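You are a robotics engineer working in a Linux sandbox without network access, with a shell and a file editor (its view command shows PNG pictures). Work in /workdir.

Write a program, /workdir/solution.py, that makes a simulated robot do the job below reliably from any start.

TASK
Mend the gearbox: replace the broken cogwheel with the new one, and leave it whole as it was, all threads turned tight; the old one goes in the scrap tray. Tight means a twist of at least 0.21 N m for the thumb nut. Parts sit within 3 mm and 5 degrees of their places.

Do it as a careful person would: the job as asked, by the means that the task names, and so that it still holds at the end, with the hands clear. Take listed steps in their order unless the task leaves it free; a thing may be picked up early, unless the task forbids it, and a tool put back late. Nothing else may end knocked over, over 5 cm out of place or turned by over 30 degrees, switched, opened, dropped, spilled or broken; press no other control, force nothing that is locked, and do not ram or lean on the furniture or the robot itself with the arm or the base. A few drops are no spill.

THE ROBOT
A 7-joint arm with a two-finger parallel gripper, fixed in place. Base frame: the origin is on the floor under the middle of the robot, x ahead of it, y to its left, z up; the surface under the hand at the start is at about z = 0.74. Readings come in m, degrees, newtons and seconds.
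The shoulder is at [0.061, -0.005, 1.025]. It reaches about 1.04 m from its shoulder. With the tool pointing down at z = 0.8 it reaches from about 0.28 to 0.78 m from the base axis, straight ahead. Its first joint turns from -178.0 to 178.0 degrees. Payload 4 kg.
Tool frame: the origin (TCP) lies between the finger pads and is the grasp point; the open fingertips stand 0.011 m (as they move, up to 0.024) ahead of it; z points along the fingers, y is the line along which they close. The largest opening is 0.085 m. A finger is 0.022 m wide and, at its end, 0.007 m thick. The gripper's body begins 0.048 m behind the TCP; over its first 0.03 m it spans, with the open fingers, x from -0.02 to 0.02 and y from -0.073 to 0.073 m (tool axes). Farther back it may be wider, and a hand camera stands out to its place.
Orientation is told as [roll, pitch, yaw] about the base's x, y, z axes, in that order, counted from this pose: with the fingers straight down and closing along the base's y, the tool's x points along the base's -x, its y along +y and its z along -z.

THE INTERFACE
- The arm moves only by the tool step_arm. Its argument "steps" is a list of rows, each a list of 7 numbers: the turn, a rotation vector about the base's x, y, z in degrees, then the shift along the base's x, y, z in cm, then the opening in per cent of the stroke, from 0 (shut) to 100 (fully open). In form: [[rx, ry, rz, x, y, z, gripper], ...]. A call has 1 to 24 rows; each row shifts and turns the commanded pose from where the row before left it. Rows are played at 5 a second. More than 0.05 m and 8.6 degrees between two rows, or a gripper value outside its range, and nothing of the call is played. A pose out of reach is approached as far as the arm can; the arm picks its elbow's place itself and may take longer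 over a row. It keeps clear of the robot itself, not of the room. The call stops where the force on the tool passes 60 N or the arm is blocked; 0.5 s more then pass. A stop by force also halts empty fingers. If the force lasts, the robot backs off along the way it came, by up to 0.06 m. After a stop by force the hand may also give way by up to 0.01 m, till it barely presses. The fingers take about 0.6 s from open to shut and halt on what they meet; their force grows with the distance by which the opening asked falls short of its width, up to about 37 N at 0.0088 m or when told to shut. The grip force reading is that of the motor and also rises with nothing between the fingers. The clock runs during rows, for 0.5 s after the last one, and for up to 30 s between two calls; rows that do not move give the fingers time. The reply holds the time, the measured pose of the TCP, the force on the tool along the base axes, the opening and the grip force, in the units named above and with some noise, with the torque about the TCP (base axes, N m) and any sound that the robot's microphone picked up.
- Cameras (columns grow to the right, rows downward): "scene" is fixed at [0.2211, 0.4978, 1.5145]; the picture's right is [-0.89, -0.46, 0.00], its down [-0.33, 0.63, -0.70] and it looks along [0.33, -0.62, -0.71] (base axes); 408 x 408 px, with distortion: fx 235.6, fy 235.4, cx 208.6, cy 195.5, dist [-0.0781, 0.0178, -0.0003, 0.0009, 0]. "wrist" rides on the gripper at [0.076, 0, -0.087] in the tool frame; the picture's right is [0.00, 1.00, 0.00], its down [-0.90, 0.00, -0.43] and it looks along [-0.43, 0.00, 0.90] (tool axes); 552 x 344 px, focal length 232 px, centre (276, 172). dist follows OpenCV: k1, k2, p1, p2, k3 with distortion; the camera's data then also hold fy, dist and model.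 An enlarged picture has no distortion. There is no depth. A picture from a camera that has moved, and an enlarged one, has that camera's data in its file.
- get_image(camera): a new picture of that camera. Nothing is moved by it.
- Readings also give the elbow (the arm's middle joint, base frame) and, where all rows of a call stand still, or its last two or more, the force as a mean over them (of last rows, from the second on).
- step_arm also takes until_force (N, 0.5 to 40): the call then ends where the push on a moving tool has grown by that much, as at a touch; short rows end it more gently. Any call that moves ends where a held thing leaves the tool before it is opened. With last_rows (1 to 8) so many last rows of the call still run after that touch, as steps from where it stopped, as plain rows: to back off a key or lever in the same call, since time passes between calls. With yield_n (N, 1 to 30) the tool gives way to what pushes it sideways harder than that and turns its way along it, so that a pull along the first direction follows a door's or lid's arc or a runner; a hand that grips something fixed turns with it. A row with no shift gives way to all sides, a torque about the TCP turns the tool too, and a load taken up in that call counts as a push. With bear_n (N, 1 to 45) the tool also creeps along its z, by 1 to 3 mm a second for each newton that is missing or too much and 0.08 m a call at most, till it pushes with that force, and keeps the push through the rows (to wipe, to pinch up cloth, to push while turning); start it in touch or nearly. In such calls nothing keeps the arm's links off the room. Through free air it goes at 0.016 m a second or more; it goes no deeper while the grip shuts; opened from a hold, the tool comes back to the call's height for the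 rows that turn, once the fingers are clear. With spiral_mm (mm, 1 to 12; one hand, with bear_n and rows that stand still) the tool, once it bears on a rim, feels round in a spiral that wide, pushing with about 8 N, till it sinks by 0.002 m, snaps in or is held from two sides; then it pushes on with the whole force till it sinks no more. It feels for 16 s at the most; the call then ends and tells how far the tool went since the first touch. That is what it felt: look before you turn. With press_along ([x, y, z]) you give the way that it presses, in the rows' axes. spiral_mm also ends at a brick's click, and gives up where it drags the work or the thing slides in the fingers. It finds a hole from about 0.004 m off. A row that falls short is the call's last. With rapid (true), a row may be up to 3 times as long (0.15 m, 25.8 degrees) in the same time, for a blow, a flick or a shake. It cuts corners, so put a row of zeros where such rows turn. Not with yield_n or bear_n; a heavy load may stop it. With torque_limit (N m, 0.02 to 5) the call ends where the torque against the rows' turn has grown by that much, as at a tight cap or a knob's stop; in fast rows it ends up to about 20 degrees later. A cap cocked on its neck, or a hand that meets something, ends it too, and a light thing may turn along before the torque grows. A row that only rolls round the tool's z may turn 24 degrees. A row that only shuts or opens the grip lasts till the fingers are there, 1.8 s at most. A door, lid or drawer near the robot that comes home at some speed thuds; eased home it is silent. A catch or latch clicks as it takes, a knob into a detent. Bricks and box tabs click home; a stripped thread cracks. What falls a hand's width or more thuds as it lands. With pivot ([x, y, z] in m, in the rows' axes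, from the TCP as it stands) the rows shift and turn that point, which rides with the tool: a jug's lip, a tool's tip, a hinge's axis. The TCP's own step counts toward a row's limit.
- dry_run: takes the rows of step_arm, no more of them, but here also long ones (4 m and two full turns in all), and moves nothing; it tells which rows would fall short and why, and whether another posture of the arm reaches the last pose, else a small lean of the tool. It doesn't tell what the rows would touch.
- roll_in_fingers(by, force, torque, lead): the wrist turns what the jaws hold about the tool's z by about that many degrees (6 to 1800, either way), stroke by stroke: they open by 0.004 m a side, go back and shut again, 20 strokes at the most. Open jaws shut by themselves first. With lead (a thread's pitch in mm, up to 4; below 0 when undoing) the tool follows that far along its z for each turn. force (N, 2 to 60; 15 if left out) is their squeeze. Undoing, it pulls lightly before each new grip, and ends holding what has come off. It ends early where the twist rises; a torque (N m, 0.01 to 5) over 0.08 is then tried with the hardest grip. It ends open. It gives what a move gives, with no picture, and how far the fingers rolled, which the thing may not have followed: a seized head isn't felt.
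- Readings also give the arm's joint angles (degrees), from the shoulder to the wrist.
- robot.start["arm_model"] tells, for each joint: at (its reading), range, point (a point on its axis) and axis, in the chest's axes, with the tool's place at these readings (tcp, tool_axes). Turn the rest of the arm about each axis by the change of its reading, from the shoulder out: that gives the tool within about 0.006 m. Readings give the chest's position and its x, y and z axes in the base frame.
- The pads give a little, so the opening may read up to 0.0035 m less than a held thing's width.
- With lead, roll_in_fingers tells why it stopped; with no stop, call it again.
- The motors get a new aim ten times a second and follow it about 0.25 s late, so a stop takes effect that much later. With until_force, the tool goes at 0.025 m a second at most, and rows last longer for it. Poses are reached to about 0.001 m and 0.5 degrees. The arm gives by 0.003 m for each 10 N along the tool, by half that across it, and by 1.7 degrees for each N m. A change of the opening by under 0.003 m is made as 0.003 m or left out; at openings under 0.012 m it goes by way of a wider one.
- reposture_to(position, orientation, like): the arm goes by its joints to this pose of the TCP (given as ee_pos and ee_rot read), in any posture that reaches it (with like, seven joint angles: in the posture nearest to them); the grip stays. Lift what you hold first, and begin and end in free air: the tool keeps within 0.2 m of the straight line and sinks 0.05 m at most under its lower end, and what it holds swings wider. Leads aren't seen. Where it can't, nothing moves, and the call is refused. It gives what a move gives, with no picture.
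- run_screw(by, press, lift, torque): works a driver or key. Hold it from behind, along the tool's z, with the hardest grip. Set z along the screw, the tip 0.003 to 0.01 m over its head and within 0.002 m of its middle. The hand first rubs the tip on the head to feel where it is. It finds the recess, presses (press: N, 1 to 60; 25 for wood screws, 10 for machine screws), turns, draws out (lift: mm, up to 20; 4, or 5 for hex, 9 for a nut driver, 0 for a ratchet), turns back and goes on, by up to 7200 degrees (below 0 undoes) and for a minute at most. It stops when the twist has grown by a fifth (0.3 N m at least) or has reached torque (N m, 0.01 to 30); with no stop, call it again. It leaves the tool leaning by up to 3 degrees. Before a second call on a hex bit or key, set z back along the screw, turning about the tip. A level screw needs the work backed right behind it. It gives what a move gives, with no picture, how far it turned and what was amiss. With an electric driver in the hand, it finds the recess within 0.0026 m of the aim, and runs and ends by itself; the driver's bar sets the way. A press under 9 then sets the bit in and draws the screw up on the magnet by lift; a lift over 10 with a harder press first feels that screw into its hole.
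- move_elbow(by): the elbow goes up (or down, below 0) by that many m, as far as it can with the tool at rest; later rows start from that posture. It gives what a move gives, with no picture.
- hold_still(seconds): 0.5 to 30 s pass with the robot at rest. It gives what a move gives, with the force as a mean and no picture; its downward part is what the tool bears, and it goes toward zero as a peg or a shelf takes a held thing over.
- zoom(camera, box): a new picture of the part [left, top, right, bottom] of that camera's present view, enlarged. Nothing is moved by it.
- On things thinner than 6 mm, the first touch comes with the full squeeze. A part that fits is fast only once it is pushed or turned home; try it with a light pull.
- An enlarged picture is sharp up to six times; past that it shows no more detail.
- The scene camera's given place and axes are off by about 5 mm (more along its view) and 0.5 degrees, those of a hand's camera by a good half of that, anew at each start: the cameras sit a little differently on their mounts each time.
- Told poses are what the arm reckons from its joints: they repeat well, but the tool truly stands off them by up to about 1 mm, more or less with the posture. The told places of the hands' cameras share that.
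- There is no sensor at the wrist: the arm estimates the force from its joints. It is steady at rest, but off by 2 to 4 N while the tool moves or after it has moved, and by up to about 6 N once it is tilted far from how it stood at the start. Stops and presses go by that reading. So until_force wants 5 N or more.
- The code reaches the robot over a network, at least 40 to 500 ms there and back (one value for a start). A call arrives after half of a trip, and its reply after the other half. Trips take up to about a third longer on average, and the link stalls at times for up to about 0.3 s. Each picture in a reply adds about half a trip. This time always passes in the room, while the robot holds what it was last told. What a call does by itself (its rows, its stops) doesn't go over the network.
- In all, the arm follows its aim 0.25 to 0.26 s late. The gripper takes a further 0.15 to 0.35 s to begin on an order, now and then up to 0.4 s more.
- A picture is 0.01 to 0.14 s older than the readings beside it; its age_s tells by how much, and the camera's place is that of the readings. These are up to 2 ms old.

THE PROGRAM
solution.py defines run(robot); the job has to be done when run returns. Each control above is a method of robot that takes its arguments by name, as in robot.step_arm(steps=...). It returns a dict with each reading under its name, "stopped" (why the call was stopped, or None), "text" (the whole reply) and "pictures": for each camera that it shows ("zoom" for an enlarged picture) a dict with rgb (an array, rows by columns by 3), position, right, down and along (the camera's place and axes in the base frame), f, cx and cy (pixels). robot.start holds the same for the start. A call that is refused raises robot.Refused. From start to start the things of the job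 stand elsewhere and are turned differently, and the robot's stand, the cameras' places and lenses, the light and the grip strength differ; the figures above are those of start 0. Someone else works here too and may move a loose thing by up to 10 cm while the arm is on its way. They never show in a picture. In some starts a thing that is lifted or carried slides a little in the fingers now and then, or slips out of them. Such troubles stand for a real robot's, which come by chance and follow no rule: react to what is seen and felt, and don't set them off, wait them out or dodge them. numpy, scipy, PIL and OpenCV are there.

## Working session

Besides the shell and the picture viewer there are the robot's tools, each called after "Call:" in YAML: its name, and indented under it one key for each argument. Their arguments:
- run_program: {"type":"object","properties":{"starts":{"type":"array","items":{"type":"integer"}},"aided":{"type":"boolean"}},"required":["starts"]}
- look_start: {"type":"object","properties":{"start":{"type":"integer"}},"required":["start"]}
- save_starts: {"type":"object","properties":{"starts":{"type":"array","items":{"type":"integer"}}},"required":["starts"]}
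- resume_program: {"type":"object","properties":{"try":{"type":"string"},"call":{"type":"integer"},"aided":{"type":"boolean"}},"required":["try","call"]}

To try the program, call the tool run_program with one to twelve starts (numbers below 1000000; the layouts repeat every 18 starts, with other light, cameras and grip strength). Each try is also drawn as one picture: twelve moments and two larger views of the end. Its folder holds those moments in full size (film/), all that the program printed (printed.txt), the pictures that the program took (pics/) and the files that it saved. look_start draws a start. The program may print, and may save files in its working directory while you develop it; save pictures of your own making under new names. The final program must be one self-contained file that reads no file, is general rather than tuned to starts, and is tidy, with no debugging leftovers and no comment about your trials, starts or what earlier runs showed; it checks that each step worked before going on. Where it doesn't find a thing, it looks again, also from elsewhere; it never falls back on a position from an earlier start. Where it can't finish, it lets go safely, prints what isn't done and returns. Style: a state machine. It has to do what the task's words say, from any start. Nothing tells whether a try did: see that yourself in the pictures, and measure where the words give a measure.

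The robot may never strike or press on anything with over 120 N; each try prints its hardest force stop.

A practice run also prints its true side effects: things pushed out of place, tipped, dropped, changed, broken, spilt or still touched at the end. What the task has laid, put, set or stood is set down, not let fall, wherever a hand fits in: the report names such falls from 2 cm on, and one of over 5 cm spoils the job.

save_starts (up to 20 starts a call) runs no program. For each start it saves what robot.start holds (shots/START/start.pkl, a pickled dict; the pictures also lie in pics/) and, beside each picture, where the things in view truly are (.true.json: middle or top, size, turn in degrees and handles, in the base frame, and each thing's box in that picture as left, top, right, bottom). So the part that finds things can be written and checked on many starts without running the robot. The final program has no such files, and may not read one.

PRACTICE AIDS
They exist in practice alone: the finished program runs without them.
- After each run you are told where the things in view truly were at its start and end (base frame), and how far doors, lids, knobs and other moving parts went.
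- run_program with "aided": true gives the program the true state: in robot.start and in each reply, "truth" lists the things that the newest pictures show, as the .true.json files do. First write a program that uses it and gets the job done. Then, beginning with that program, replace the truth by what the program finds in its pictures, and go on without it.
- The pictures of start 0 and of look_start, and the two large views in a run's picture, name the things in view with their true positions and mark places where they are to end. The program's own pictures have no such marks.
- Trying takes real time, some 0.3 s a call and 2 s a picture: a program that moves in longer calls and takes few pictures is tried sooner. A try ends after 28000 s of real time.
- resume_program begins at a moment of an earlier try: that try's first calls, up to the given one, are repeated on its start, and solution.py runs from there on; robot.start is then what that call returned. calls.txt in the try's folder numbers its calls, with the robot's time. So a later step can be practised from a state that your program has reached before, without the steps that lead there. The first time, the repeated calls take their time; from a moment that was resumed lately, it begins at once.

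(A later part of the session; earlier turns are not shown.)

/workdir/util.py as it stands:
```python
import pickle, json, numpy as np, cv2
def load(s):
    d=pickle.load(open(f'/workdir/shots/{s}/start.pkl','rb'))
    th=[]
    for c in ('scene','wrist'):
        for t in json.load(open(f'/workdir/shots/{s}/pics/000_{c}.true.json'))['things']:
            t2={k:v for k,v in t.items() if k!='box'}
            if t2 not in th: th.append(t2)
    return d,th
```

View /workdir/pics/w0.png

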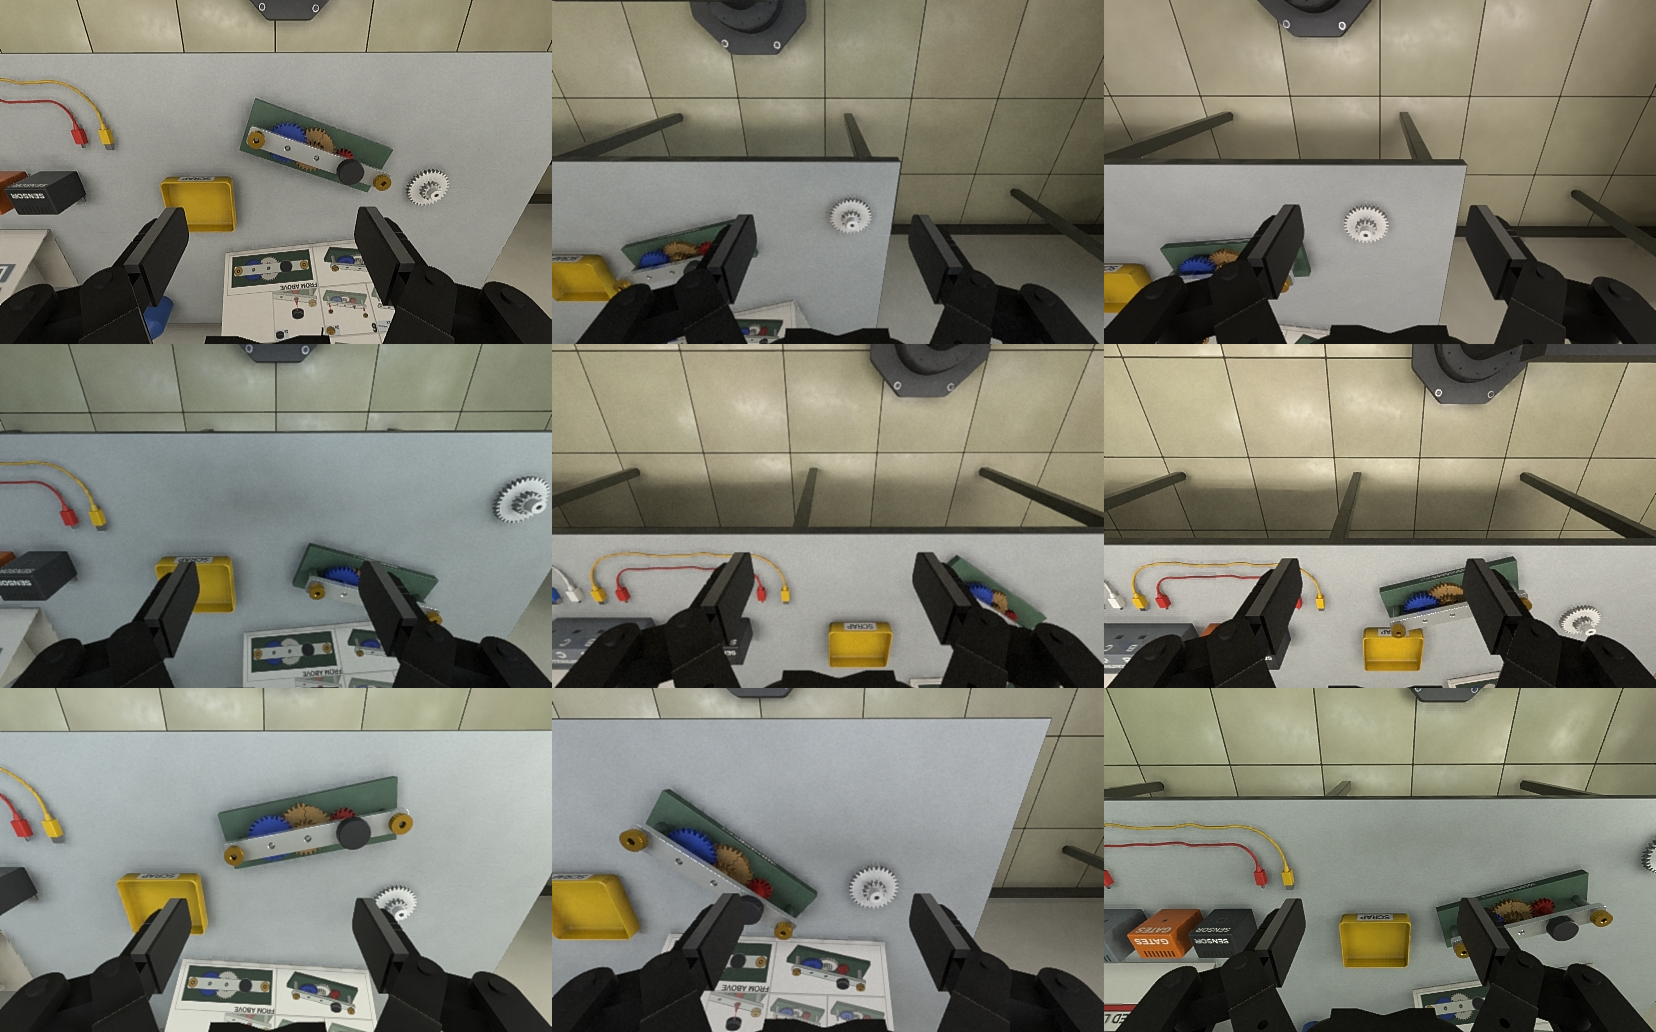

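View /workdir/pics/w1.png

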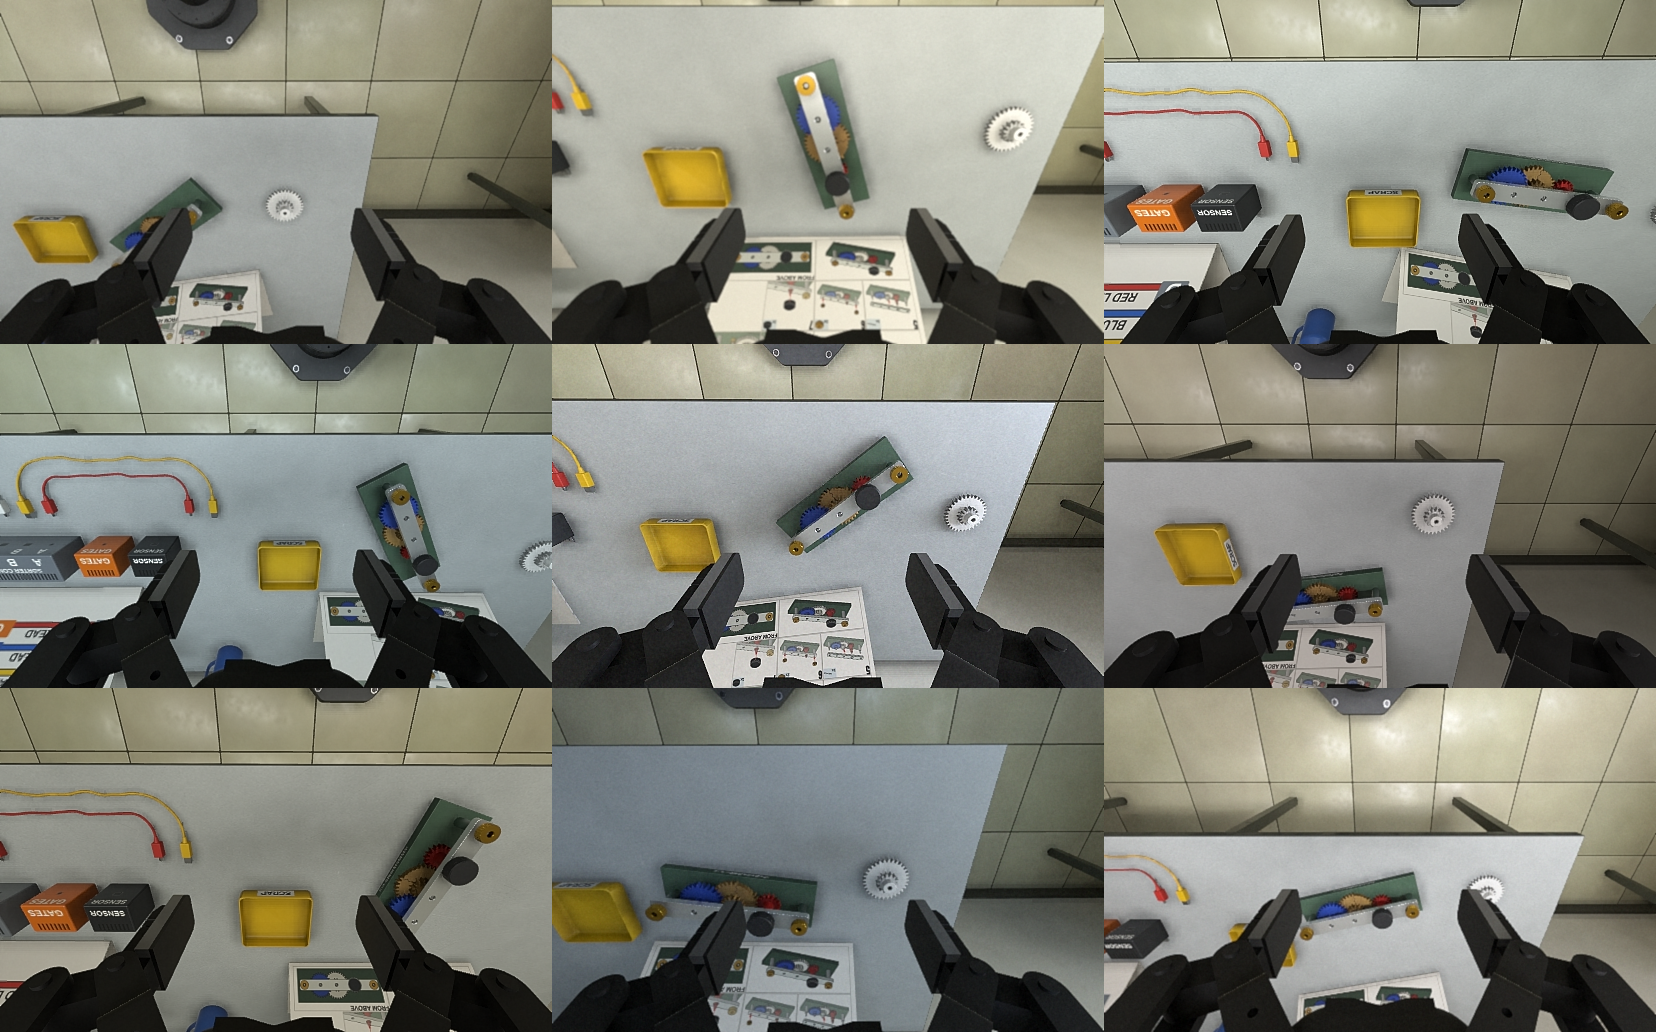

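```bash
cd /workdir; cat > lib0.py <<'E'
import numpy as np, cv2, pickle
from scipy.spatial.transform import Rotation as Rot
R0=np.diag([-1.,1.,-1.])
def rot_of(rpy): return Rot.from_euler('xyz',rpy,degrees=True).as_matrix()@R0
class Arm:
    def __init__(s,robot):
        s.r=robot; s.last=robot.start; s.sync(); s.g=100.0
    def sync(s):
        s.p=np.array(s.last['ee_pos'],float); s.R=rot_of(s.last['ee_rot'])
    def go(s,p=None,rpy=None,g=None,step=0.04,astep=8.0,hold=0,n=None,R=None,**kw):
        p=s.p if p is None else np.array(p,float)
        if R is None: R=s.R if rpy is None else rot_of(rpy)
        if g is not None: s.g=g
        rv=Rot.from_matrix(R@s.R.T).as_rotvec(degrees=True); d=p-s.p
        n=n or max(1,int(np.ceil(np.linalg.norm(d)/step)),int(np.ceil(np.linalg.norm(rv)/astep)))
        rows=[[*(rv/n),*(d*100/n),s.g]]*n+[[0,0,0,0,0,0,s.g]]*hold
        rows=[[float(x) for x in r] for r in rows]
        for i in range(0,len(rows),24):
            s.last=s.r.step_arm(steps=rows[i:i+24],**kw)
            if s.last['stopped']: break
        s.p=p.copy(); s.R=R
        if s.last['stopped']: s.sync()
        s.show()
        return s.last
    def show(s):
        l=s.last
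        print('t',l['t'],'p',l['ee_pos'],'r',l['ee_rot'],'F',l['wrist_force'],'T',l['ft_torque'],'w',l['width'],'gf',l['gripper_force'],'j',l['joint angles'],'stop',l['stopped'])
def thing(tr,name):
    return [t for t in tr if t['name']==name and 'centre' in t]
E
cat lib0.py > solution.py; cat >> solution.py <<'E'
def run(robot):
    a=Arm(robot)
    print(robot.start.keys()); print(robot.start['truth'])
    r=a.go([0.60,0.10,1.05],[0,-20,0]); print(r.keys(), r['text']); print(r['pictures'].keys())
    r=robot.get_image(camera='wrist'); print(r['text'])
    for box in ([150,60,400,220],[150,60,280,140],[270,60,400,140],[150,140,280,220],[270,140,400,220]):
        r=robot.zoom(camera='wrist',box=box); print(r['text'],r['pictures']['zoom']['rgb'].shape)
    r=a.go([0.55,0.016,0.92],[0,0,0])
    r=robot.get_image(camera='wrist')
    r=robot.zoom(camera='wrist',box=[138,20,414,192])
    r=a.go([0.47,0.016,0.86],[0,-30,0])
    r=robot.get_image(camera='wrist')
    r=robot.zoom(camera='wrist',box=[138,60,414,232])
    r=a.go([0.50,0.016,0.95],[0,0,0])
    r=a.go([0.62,0.259,0.86],[0,0,0])
    r=robot.get_image(camera='wrist')
    r=robot.zoom(camera='wrist',box=[200,100,352,220])
E
```

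```text
(no output)
```

Call:
run_program:
  starts: [0]
  aided: true

```text
start 0: the program ran to its end; ended at 16 s after 17 calls; force stops 0; side effects: none; picture: runs/002_start0/film.png
truly, at the start (base frame, m): gearbox base middle [0.534, 0.016, 0.777], turned -110.0 degrees; pinion gear middle [0.552, 0.065, 0.789], turned -110.0 degrees; cogwheel middle [0.624, 0.259, 0.758], turned 69.0 degrees; output gear middle [0.513, -0.041, 0.782], turned -110.0 degrees; bearing bar middle [0.534, 0.016, 0.801], turned -110.0 degrees; thumb nut middle [0.574, 0.124, 0.813], turned -110.0 degrees; thumb nut middle [0.495, -0.092, 0.813], turned -110.0 degrees; hand wheel middle [0.552, 0.065, 0.818], turned -110.0 degrees; broken cogwheel middle [0.532, 0.008, 0.777], turned -110.0 degrees; scrap tray top [0.658, -0.22, 0.744], turned -90.0 degrees; scrap tray middle [0.658, -0.22, 0.755], turned -90.0 degrees
truly, at the end (base frame, m): gearbox base middle [0.534, 0.016, 0.777], turned -110.0 degrees; pinion gear middle [0.552, 0.065, 0.789], turned -110.0 degrees; cogwheel middle [0.624, 0.259, 0.758], turned 69.0 degrees; output gear middle [0.513, -0.041, 0.782], turned -110.0 degrees; bearing bar middle [0.534, 0.016, 0.801], turned -110.0 degrees; thumb nut middle [0.574, 0.124, 0.813], turned -110.0 degrees; thumb nut middle [0.495, -0.092, 0.813], turned -110.0 degrees; hand wheel middle [0.552, 0.065, 0.818], turned -110.0 degrees; broken cogwheel middle [0.532, 0.008, 0.777], turned -110.0 degrees; scrap tray top [0.658, -0.22, 0.744], turned -90.0 degrees; leaflet middle [0.872, 0.037, 0.873], turned -82.0 degrees
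[0.806, 0.821]}, {'name': 'thumb nut', 'centre': [0.495, -0.092, 0.813], 'size': [0.028, 0.027, 0.015], 'yaw': -110.0, 'tilt': 0, 'foot_top_z': [0.806, 0.821]}, {'name': 'hand wheel', 'centre': [0.552, 0.065, 0.818], 'size': [0.044, 0.043, 0.016], 'yaw': -110.0, 'tilt': 0, 'foot_top_z': [0.81, 0.826]}, {'name': 'broken cogwheel', 'centre': [0.532, 0.008, 0.777], 'size': [0.085, 0.085, 0.037], 'yaw': -110.0, 'tilt': 0, 'foot_top_z': [0.758, 0.795]}, {'name': 'scrap tray', 'top': [0.658, -0.22, 0.744], 'size': [0.13, 0.116], 'yaw': -90.0}, {'name': 'scrap tray', 'centre': [0.658, -0.22, 0.755], 'size': [0.14, 0.125, 0.03], 'yaw': -90.0, 'tilt': 0, 'foot_top_z': [0.74, 0.77]}]
t 1.8 p [0.6008, 0.1006, 1.0502] r [-0.2, -19.8, -0.1] F [-0.9, -0.5, 1.5] T [-0.11, -0.13, -0.2] w 0.0851 gf 0.1 j [44.5, 23.7, 47.2, 85.9, -18.9, 58.3, -175.7] stop None
dict_keys(['stopped', 'text', 't', 'ee_pos', 'ee_rot', 'wrist_force', 'ft_torque', 'width', 'gripper_force', 'joint angles', 'elbow', "joints allow a turn about the tool's z of", 'chest position', 'chest axes', 'truth', 'pictures']) t: 1.8
ee_pos: [0.6008, 0.1006, 1.0502]
ee_rot: [-0.2, -19.8, -0.1]
wrist_force: [-0.9, -0.5, 1.5]
ft_torque: [-0.11, -0.13, -0.2]
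width: 0.0851
gripper_force: 0.1
joint angles: [44.5, 23.7, 47.2, 85.9, -18.9, 58.3, -175.7]
elbow: [0.1891, 0.1161, 1.4081]
joints allow a turn about the tool's z of: [30.0, -360.0]
chest position: [-0.0001, -0.0, 1.025]
chest axes: [[1.0, 0.0, 0.0], [0.0, 1.0, 0.0], [0.0, 0.0, 1.0]]
dict_keys([])
taken
2.15 times; it has an f, cx and cy of its own (344, 552, 3)
4.25 times; it has an f, cx and cy of its own (344, 552, 3)
4.25 times; it has an f, cx and cy of its own (344, 552, 3)
4.25 times; it has an f, cx and cy of its own (344, 552, 3)
4.25 times; it has an f, cx and cy of its own (344, 552, 3)
t 5.0 p [0.5498, 0.0157, 0.92] r [0.2, 0.0, 0.1] F [0.4, -1.3, 1.6] T [0.2, 0.06, 0.0] w 0.0851 gf 0.1 j [28.9, 36.0, 44.7, 89.8, -27.2, 65.5, -158.1] stop None
t 8.4 p [0.47, 0.0163, 0.8601] r [0.2, -29.8, -0.1] F [-0.6, -1.9, -0.6] T [0.02, -0.23, -0.06] w 0.0851 gf 0.1 j [-19.6, 22.7, -28.8, 138.2, -56.4, -15.4, -125.6] stop None
t 13.2 p [0.4999, 0.0161, 0.9498] r [0.3, 0.0, 0.0] F [-1.6, -1.0, 1.8] T [0.16, -0.2, 0.03] w 0.0851 gf 0.0 j [-41.2, 58.7, -93.7, 94.4, -121.7, -90.6, -54.5] stop None
t 15.5 p [0.6201, 0.2593, 0.8597] r [0.0, 0.1, -0.1] F [-1.2, -0.3, 0.9] T [0.07, -0.35, 0.01] w 0.0851 gf 0.0 j [0.3, 71.1, -77.8, 60.0, -112.4, -89.4, -58.3] stop None
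```

```bash
cd /workdir; ls -R runs/002_start0; cat runs/002_start0/calls.txt | cut -c1-250; cat > mont.py <<'E'
import sys,cv2,numpy as np,glob
out=sys.argv[1]; cols=int(sys.argv[2]); fs=sys.argv[3:]
ims=[]
for f in fs:
    im=cv2.imread(f); 
    if im.shape[:2]!=(344,552):
        s=min(344/im.shape[0],552/im.shape[1]); im=cv2.resize(im,None,fx=s,fy=s,interpolation=cv2.INTER_AREA); c=np.zeros((344,552,3),np.uint8); c[:im.shape[0],:im.shape[1]]=im[:344,:552]; im=c
    cv2.putText(im,f.split('/')[-1],(4,14),0,0.5,(0,255,255),1); ims.append(im)
while len(ims)%cols: ims.append(np.zeros((344,552,3),np.uint8))
cv2.imwrite(out,np.vstack([np.hstack(ims[i:i+cols]) for i in range(0,len(ims),cols)]))
E
python3 mont.py pics/m.png 3 runs/002_start0/pics/*.png
```

```text
runs/002_start0:
calls.txt
film
film.png
pics
printed.txt
solution.py

runs/002_start0/film:
00_0s.png
01_0s.png
02_5s.png
03_5s.png
04_5s.png
05_5s.png
06_13s.png
07_13s.png
08_13s.png
09_13s.png
10_16s.png
11_16s.png

runs/002_start0/pics:
000_scene.json
000_scene.png
000_wrist.json
000_wrist.png
002_wrist.json
002_wrist.png
003_zoom.json
003_zoom.png
004_zoom.json
004_zoom.png
005_zoom.json
005_zoom.png
006_zoom.json
006_zoom.png
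007_zoom.json
007_zoom.png
009_wrist.json
009_wrist.png
011_zoom.json
011_zoom.png
013_wrist.json
013_wrist.png
014_zoom.json
014_zoom.png
018_wrist.json
018_wrist.png
019_zoom.json
019_zoom.png
1 1.8 s step_arm
2 2.0 s get_image
3 2.2 s zoom
4 2.4 s zoom
5 2.7 s zoom
6 3.0 s zoom
7 3.2 s zoom
8 5.0 s step_arm
9 5.1 s get_image
10 5.4 s zoom
11 8.4 s step_arm
12 8.5 s get_image
13 8.8 s zoom
14 13.2 s step_arm
15 15.5 s step_arm
16 15.6 s get_image
17 15.9 s zoom
```

View /workdir/pics/m.png

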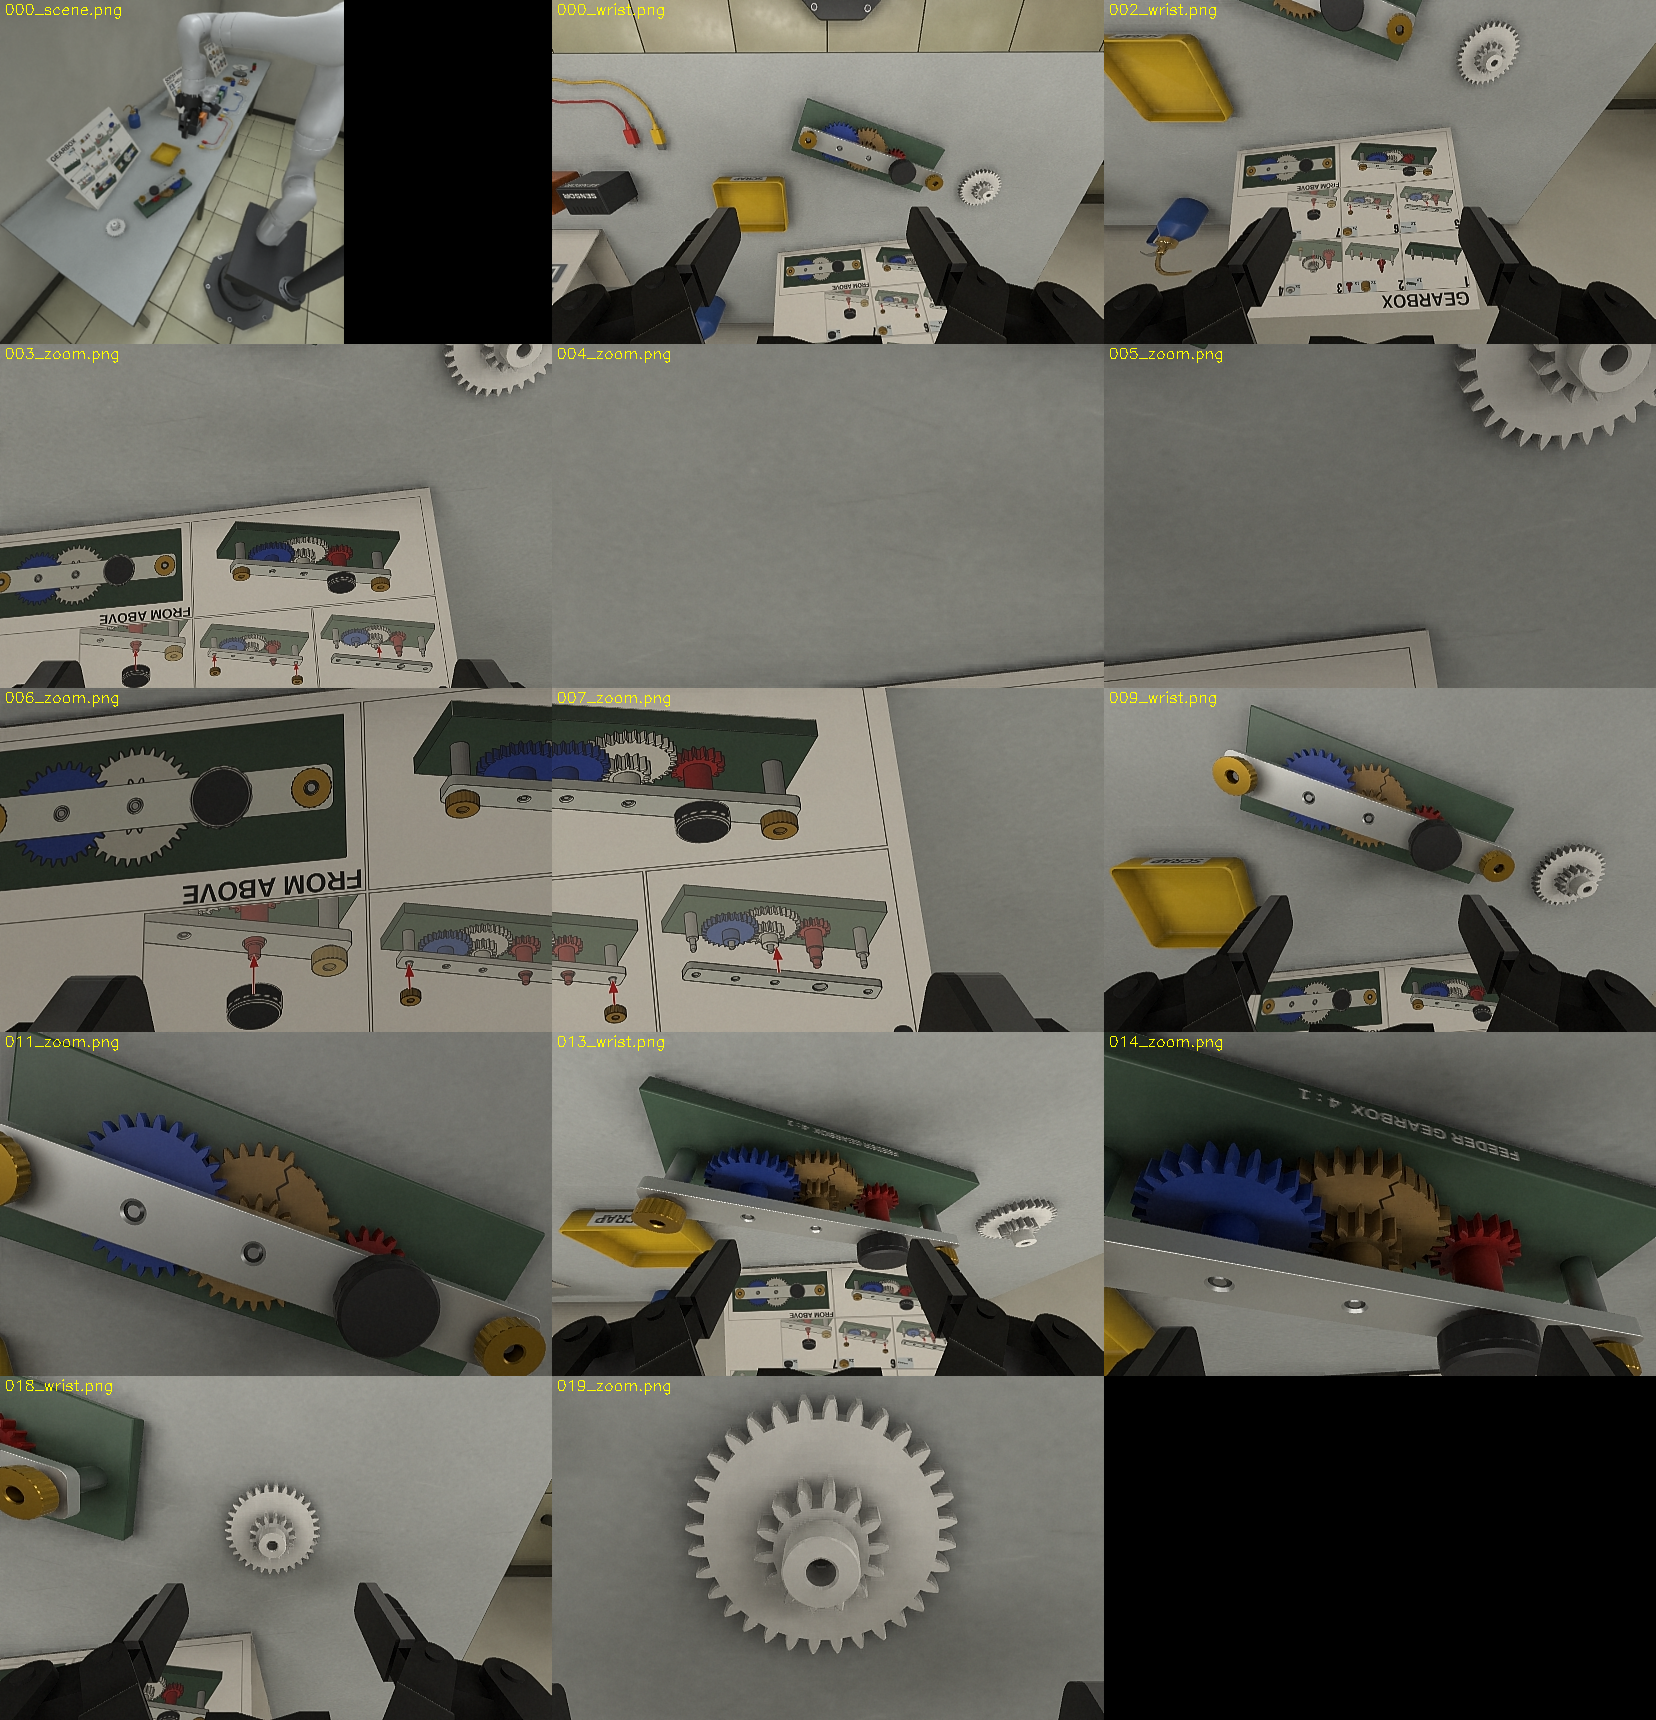

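```bash
cd /workdir; cat lib0.py > solution.py; cat >> solution.py <<'E'
def proj(pic,P):
    d=np.array(P)-pic['position']; z=d@pic['along']
    return np.array([pic['cx']+pic['f']*(d@pic['right'])/z,pic['cy']+pic['f']*(d@pic['down'])/z])
def run(robot):
    a=Arm(robot)
    r=a.go([0.70,0.02,1.12],[0,-10,0])
    r=robot.get_image(camera='wrist')
    r=a.go([0.74,0.02,1.09],[0,-20,8])
    r=robot.get_image(camera='wrist')
    for y in (60,110,160,210):
      for x in (150,230,310):
        r=robot.zoom(camera='wrist',box=[x,y,x+100,y+62])
E
```

```text
(no output)
```

Call:
run_program:
  starts: [0]
  aided: true

```text
start 0: the program ran to its end; ended at 7 s after 16 calls; force stops 0; side effects: none; picture: runs/003_start0/film.png
truly, at the start (base frame, m): gearbox base middle [0.534, 0.016, 0.777], turned -110.0 degrees; pinion gear middle [0.552, 0.065, 0.789], turned -110.0 degrees; cogwheel middle [0.624, 0.259, 0.758], turned 69.0 degrees; output gear middle [0.513, -0.041, 0.782], turned -110.0 degrees; bearing bar middle [0.534, 0.016, 0.801], turned -110.0 degrees; thumb nut middle [0.574, 0.124, 0.813], turned -110.0 degrees; thumb nut middle [0.495, -0.092, 0.813], turned -110.0 degrees; hand wheel middle [0.552, 0.065, 0.818], turned -110.0 degrees; broken cogwheel middle [0.532, 0.008, 0.777], turned -110.0 degrees; scrap tray top [0.658, -0.22, 0.744], turned -90.0 degrees; scrap tray middle [0.658, -0.22, 0.755], turned -90.0 degrees
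truly, at the end (base frame, m): gearbox base middle [0.534, 0.016, 0.777], turned -110.0 degrees; pinion gear middle [0.552, 0.065, 0.789], turned -110.0 degrees; cogwheel middle [0.624, 0.259, 0.758], turned 69.0 degrees; output gear middle [0.513, -0.041, 0.782], turned -110.0 degrees; bearing bar middle [0.534, 0.016, 0.801], turned -110.0 degrees; thumb nut middle [0.574, 0.124, 0.813], turned -110.0 degrees; thumb nut middle [0.495, -0.092, 0.813], turned -110.0 degrees; hand wheel middle [0.552, 0.065, 0.818], turned -110.0 degrees; broken cogwheel middle [0.532, 0.008, 0.777], turned -110.0 degrees; scrap tray top [0.658, -0.22, 0.744], turned -90.0 degrees; leaflet middle [0.872, 0.037, 0.873], turned -82.0 degrees; scrap tray middle [0.658, -0.22, 0.755], turned -90.0 degrees
t 2.0 p [0.7001, 0.0197, 1.1196] r [0.0, -9.6, -0.2] F [0.0, -1.7, 1.8] T [-0.02, 0.01, -0.1] w 0.0851 gf 0.1 j [8.0, 43.5, 23.3, 30.0, -17.3, 98.6, -176.2] stop None
t 3.4 p [0.74, 0.0202, 1.0899] r [0.0, -20.1, 8.0] F [-1.0, -1.2, 0.6] T [0.01, -0.21, 0.01] w 0.0851 gf 0.1 j [9.8, 39.0, 23.6, 47.4, -20.1, 76.5, -164.1] stop None
```

```bash
cd /workdir; d=$(ls -d runs/* | tail -1); python3 mont.py pics/m.png 3 $d/pics/*zoom.png $d/pics/*wrist.png
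```

```text
(no output)
```

View /workdir/pics/m.png

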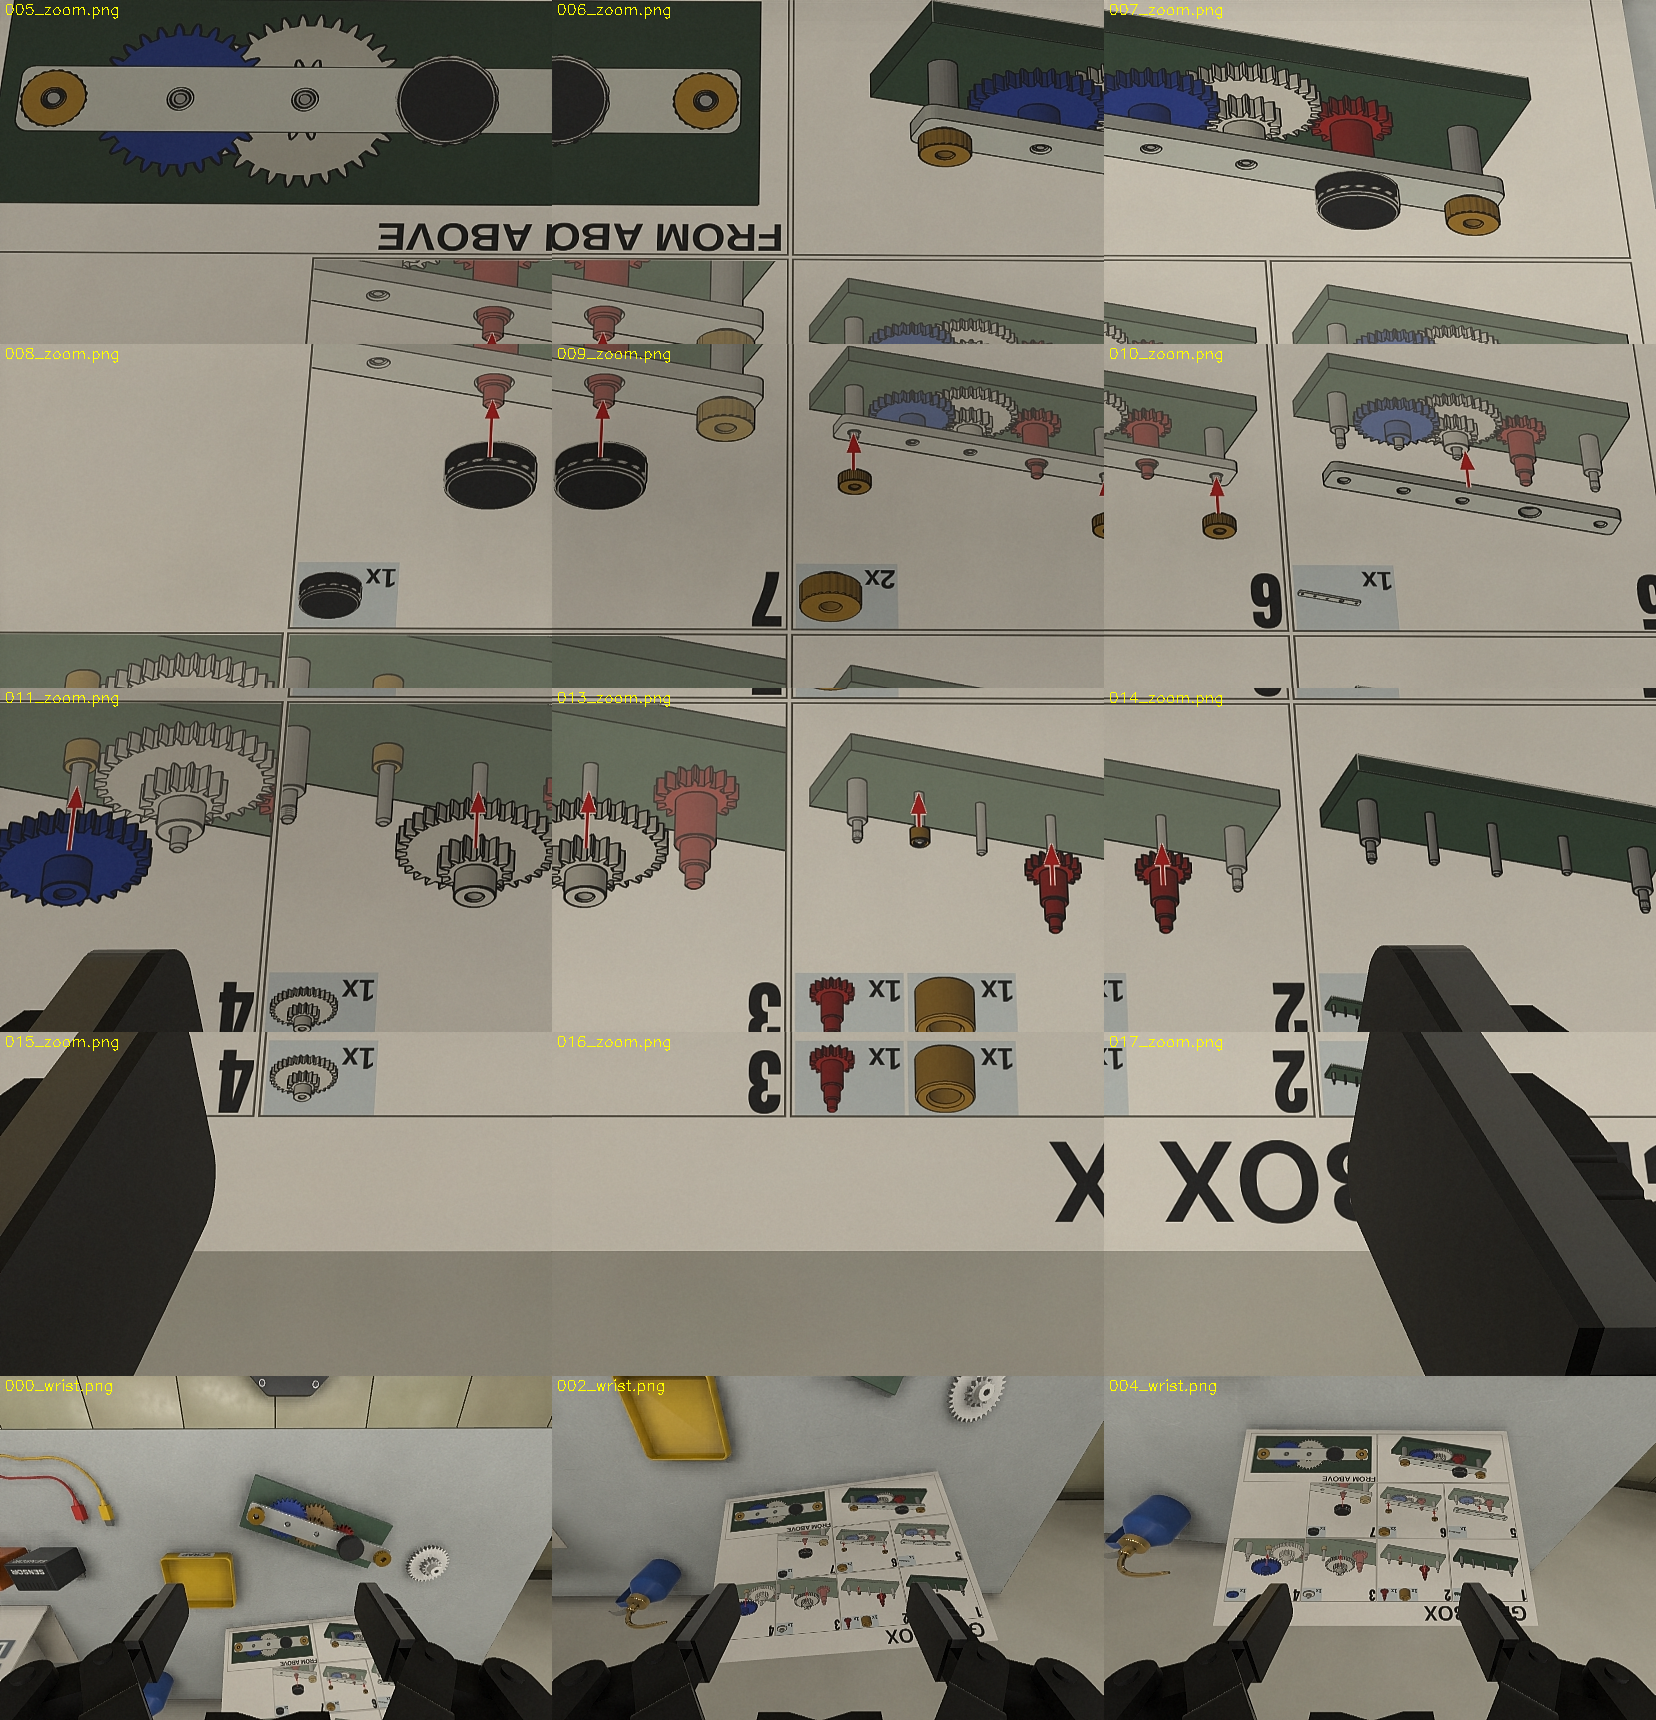

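```bash
cd /workdir; python3 -c "
from util import *
import collections
acc=collections.defaultdict(list)
for s in range(18):
    d,th=load(s)
    n=[np.array(t['centre']) for t in th if t['name']=='thumb nut']
    b=[t for t in th if t['name']=='gearbox base'][0]
    u=n[1]-n[0];u/=np.linalg.norm(u); c=(n[0]+n[1]+np.array(b['centre']))/3
    acc['nutd'].append(np.linalg.norm(n[1]-n[0]))
    for t in th:
        if t['name'] in('hand wheel','output gear','broken cogwheel'): acc[t['name']].append((np.array(t['centre'])-c)[:2]@u[:2])
for k,v in acc.items(): print(k,np.mean(v),np.std(v))
"
cat lib0.py > solution.py; cat >> solution.py <<'E'
def tipz(w): return np.sqrt(0.05706**2-(w/2-0.005)**2)-0.043+0.011
def run(robot):
    a=Arm(robot); tr=robot.start['truth']
    c=np.array(thing(tr,'gearbox base')[0]['centre']); yaw=thing(tr,'gearbox base')[0]['yaw']
    u=np.array([np.cos(np.radians(yaw)),np.sin(np.radians(yaw)),0])
    at=lambda s,z: np.array([*(c+u*s)[:2],z])
    a.last=robot.reposture_to(position=list(at(-0.0522,0.92)),orientation=[0,0,yaw],like=[5,35,0,90,0,55,70]); a.sync(); a.show(); print(a.last['text'])
    a.go(at(-0.0522,0.87),[0,0,yaw],g=75)
    robot.get_image(camera='wrist')
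    a.go(at(-0.0522,0.812+tipz(0.044)),step=0.01)
    robot.get_image(camera='wrist')
    a.go(g=0,hold=2)
    robot.zoom(camera='wrist',box=[184,140,368,255])
    for i in range(8):
        a.go(a.p+[0,0,0.002],hold=2); print(a.last['text'].split('\n')[-3:], [t for t in a.last['truth'] if t['name'] in ('hand wheel','pinion gear')])
    a.go(a.p+[0,0,0.02])
    robot.get_image(camera='wrist')
    robot.zoom(camera='wrist',box=[184,140,368,255])
    robot.zoom(camera='scene',box=[140,190,240,270])
E
```

```text
nutd 0.2301323293531578 0.0004080956324948479
output gear 0.061233236994108355 0.000273601838504737
hand wheel -0.052204305560160286 0.00027467330999528364
broken cogwheel 0.008390375785153056 0.00032469716254903205
```

Call:
run_program:
  starts: [0]
  aided: true

```text
start 0: the program ran to its end; ended at 31 s after 19 calls; force stops 0; side effects: drive knob is still touched; picture: runs/004_start0/film.png
truly, at the start (base frame, m): gearbox base middle [0.534, 0.016, 0.777], turned -110.0 degrees; pinion gear middle [0.552, 0.065, 0.789], turned -110.0 degrees; cogwheel middle [0.624, 0.259, 0.758], turned 69.0 degrees; output gear middle [0.513, -0.041, 0.782], turned -110.0 degrees; bearing bar middle [0.534, 0.016, 0.801], turned -110.0 degrees; thumb nut middle [0.574, 0.124, 0.813], turned -110.0 degrees; thumb nut middle [0.495, -0.092, 0.813], turned -110.0 degrees; hand wheel middle [0.552, 0.065, 0.818], turned -110.0 degrees; broken cogwheel middle [0.532, 0.008, 0.777], turned -110.0 degrees; scrap tray top [0.658, -0.22, 0.744], turned -90.0 degrees; scrap tray middle [0.658, -0.22, 0.755], turned -90.0 degrees
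truly, at the end (base frame, m): gearbox base middle [0.534, 0.016, 0.777], turned -110.0 degrees; pinion gear middle [0.552, 0.065, 0.789], turned -110.0 degrees; cogwheel middle [0.624, 0.259, 0.758], turned 69.0 degrees; output gear middle [0.513, -0.041, 0.782], turned -110.0 degrees; bearing bar middle [0.534, 0.016, 0.801], turned -110.0 degrees; thumb nut middle [0.574, 0.124, 0.813], turned -110.0 degrees; thumb nut middle [0.495, -0.092, 0.813], turned -110.0 degrees; hand wheel middle [0.552, 0.066, 0.854], turned -110.0 degrees; broken cogwheel middle [0.532, 0.008, 0.777], turned -110.0 degrees; scrap tray top [0.658, -0.22, 0.744], turned -90.0 degrees; leaflet middle [0.872, 0.037, 0.873], turned -82.0 degrees; scrap tray middle [0.658, -0.22, 0.755], turned -90.0 degrees
s allow a turn about the tool's z of: [290.0, -160.0]", 'chest position: [-0.0001, -0.0, 1.025]', 'chest axes: [[1.0, 0.0, 0.0], [0.0, 1.0, 0.0], [0.0, 0.0, 1.0]]'] [{'name': 'pinion gear', 'centre': [0.552, 0.065, 0.789], 'size': [0.045, 0.045, 0.062], 'yaw': -110.0, 'tilt': 0, 'foot_top_z': [0.758, 0.82]}, {'name': 'hand wheel', 'centre': [0.552, 0.065, 0.828], 'size': [0.044, 0.043, 0.016], 'yaw': -110.0, 'tilt': 0, 'foot_top_z': [0.82, 0.836]}]
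t 26.7 p [0.552, 0.065, 0.8461] r [0.0, -0.1, -110.0] F [0.1, -0.8, -0.2] T [0.19, 0.0, -0.16] w 0.0429 gf 36.7 j [8.8, 37.5, 2.1, 92.7, -1.5, 49.8, 63.8] stop None
["joints allow a turn about the tool's z of: [290.0, -160.0]", 'chest position: [-0.0001, -0.0, 1.025]', 'chest axes: [[1.0, 0.0, 0.0], [0.0, 1.0, 0.0], [0.0, 0.0, 1.0]]'] [{'name': 'pinion gear', 'centre': [0.552, 0.065, 0.789], 'size': [0.045, 0.045, 0.062], 'yaw': -110.0, 'tilt': 0, 'foot_top_z': [0.758, 0.82]}, {'name': 'hand wheel', 'centre': [0.552, 0.065, 0.83], 'size': [0.044, 0.043, 0.016], 'yaw': -110.0, 'tilt': 0, 'foot_top_z': [0.822, 0.838]}]
t 27.9 p [0.552, 0.0646, 0.8481] r [0.0, -0.1, -110.0] F [-1.0, 0.3, 0.8] T [0.0, -0.13, -0.1] w 0.0429 gf 36.5 j [8.7, 37.3, 2.1, 92.6, -1.5, 50.1, 63.8] stop None
["joints allow a turn about the tool's z of: [290.0, -160.0]", 'chest position: [-0.0001, -0.0, 1.025]', 'chest axes: [[1.0, 0.0, 0.0], [0.0, 1.0, 0.0], [0.0, 0.0, 1.0]]'] [{'name': 'pinion gear', 'centre': [0.552, 0.065, 0.789], 'size': [0.045, 0.045, 0.062], 'yaw': -110.0, 'tilt': 0, 'foot_top_z': [0.758, 0.82]}, {'name': 'hand wheel', 'centre': [0.552, 0.065, 0.832], 'size': [0.044, 0.043, 0.016], 'yaw': -110.0, 'tilt': 0, 'foot_top_z': [0.824, 0.84]}]
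t 29.1 p [0.5519, 0.0648, 0.8501] r [0.0, -0.1, -110.0] F [-1.4, -0.3, 0.8] T [0.17, -0.28, -0.08] w 0.0429 gf 37.0 j [8.7, 37.1, 2.1, 92.5, -1.4, 50.4, 63.8] stop None
["joints allow a turn about the tool's z of: [290.0, -160.0]", 'chest position: [-0.0001, -0.0, 1.025]', 'chest axes: [[1.0, 0.0, 0.0], [0.0, 1.0, 0.0], [0.0, 0.0, 1.0]]'] [{'name': 'pinion gear', 'centre': [0.552, 0.065, 0.789], 'size': [0.045, 0.045, 0.062], 'yaw': -110.0, 'tilt': 0, 'foot_top_z': [0.758, 0.82]}, {'name': 'hand wheel', 'centre': [0.552, 0.065, 0.834], 'size': [0.044, 0.043, 0.016], 'yaw': -110.0, 'tilt': 0, 'foot_top_z': [0.826, 0.842]}]
t 30.0 p [0.5515, 0.0653, 0.8701] r [0.0, -0.1, -110.0] F [0.4, -1.2, 0.4] T [0.17, 0.06, -0.07] w 0.0429 gf 36.7 j [8.7, 35.4, 2.0, 91.3, -1.3, 53.3, 63.6] stop None
```

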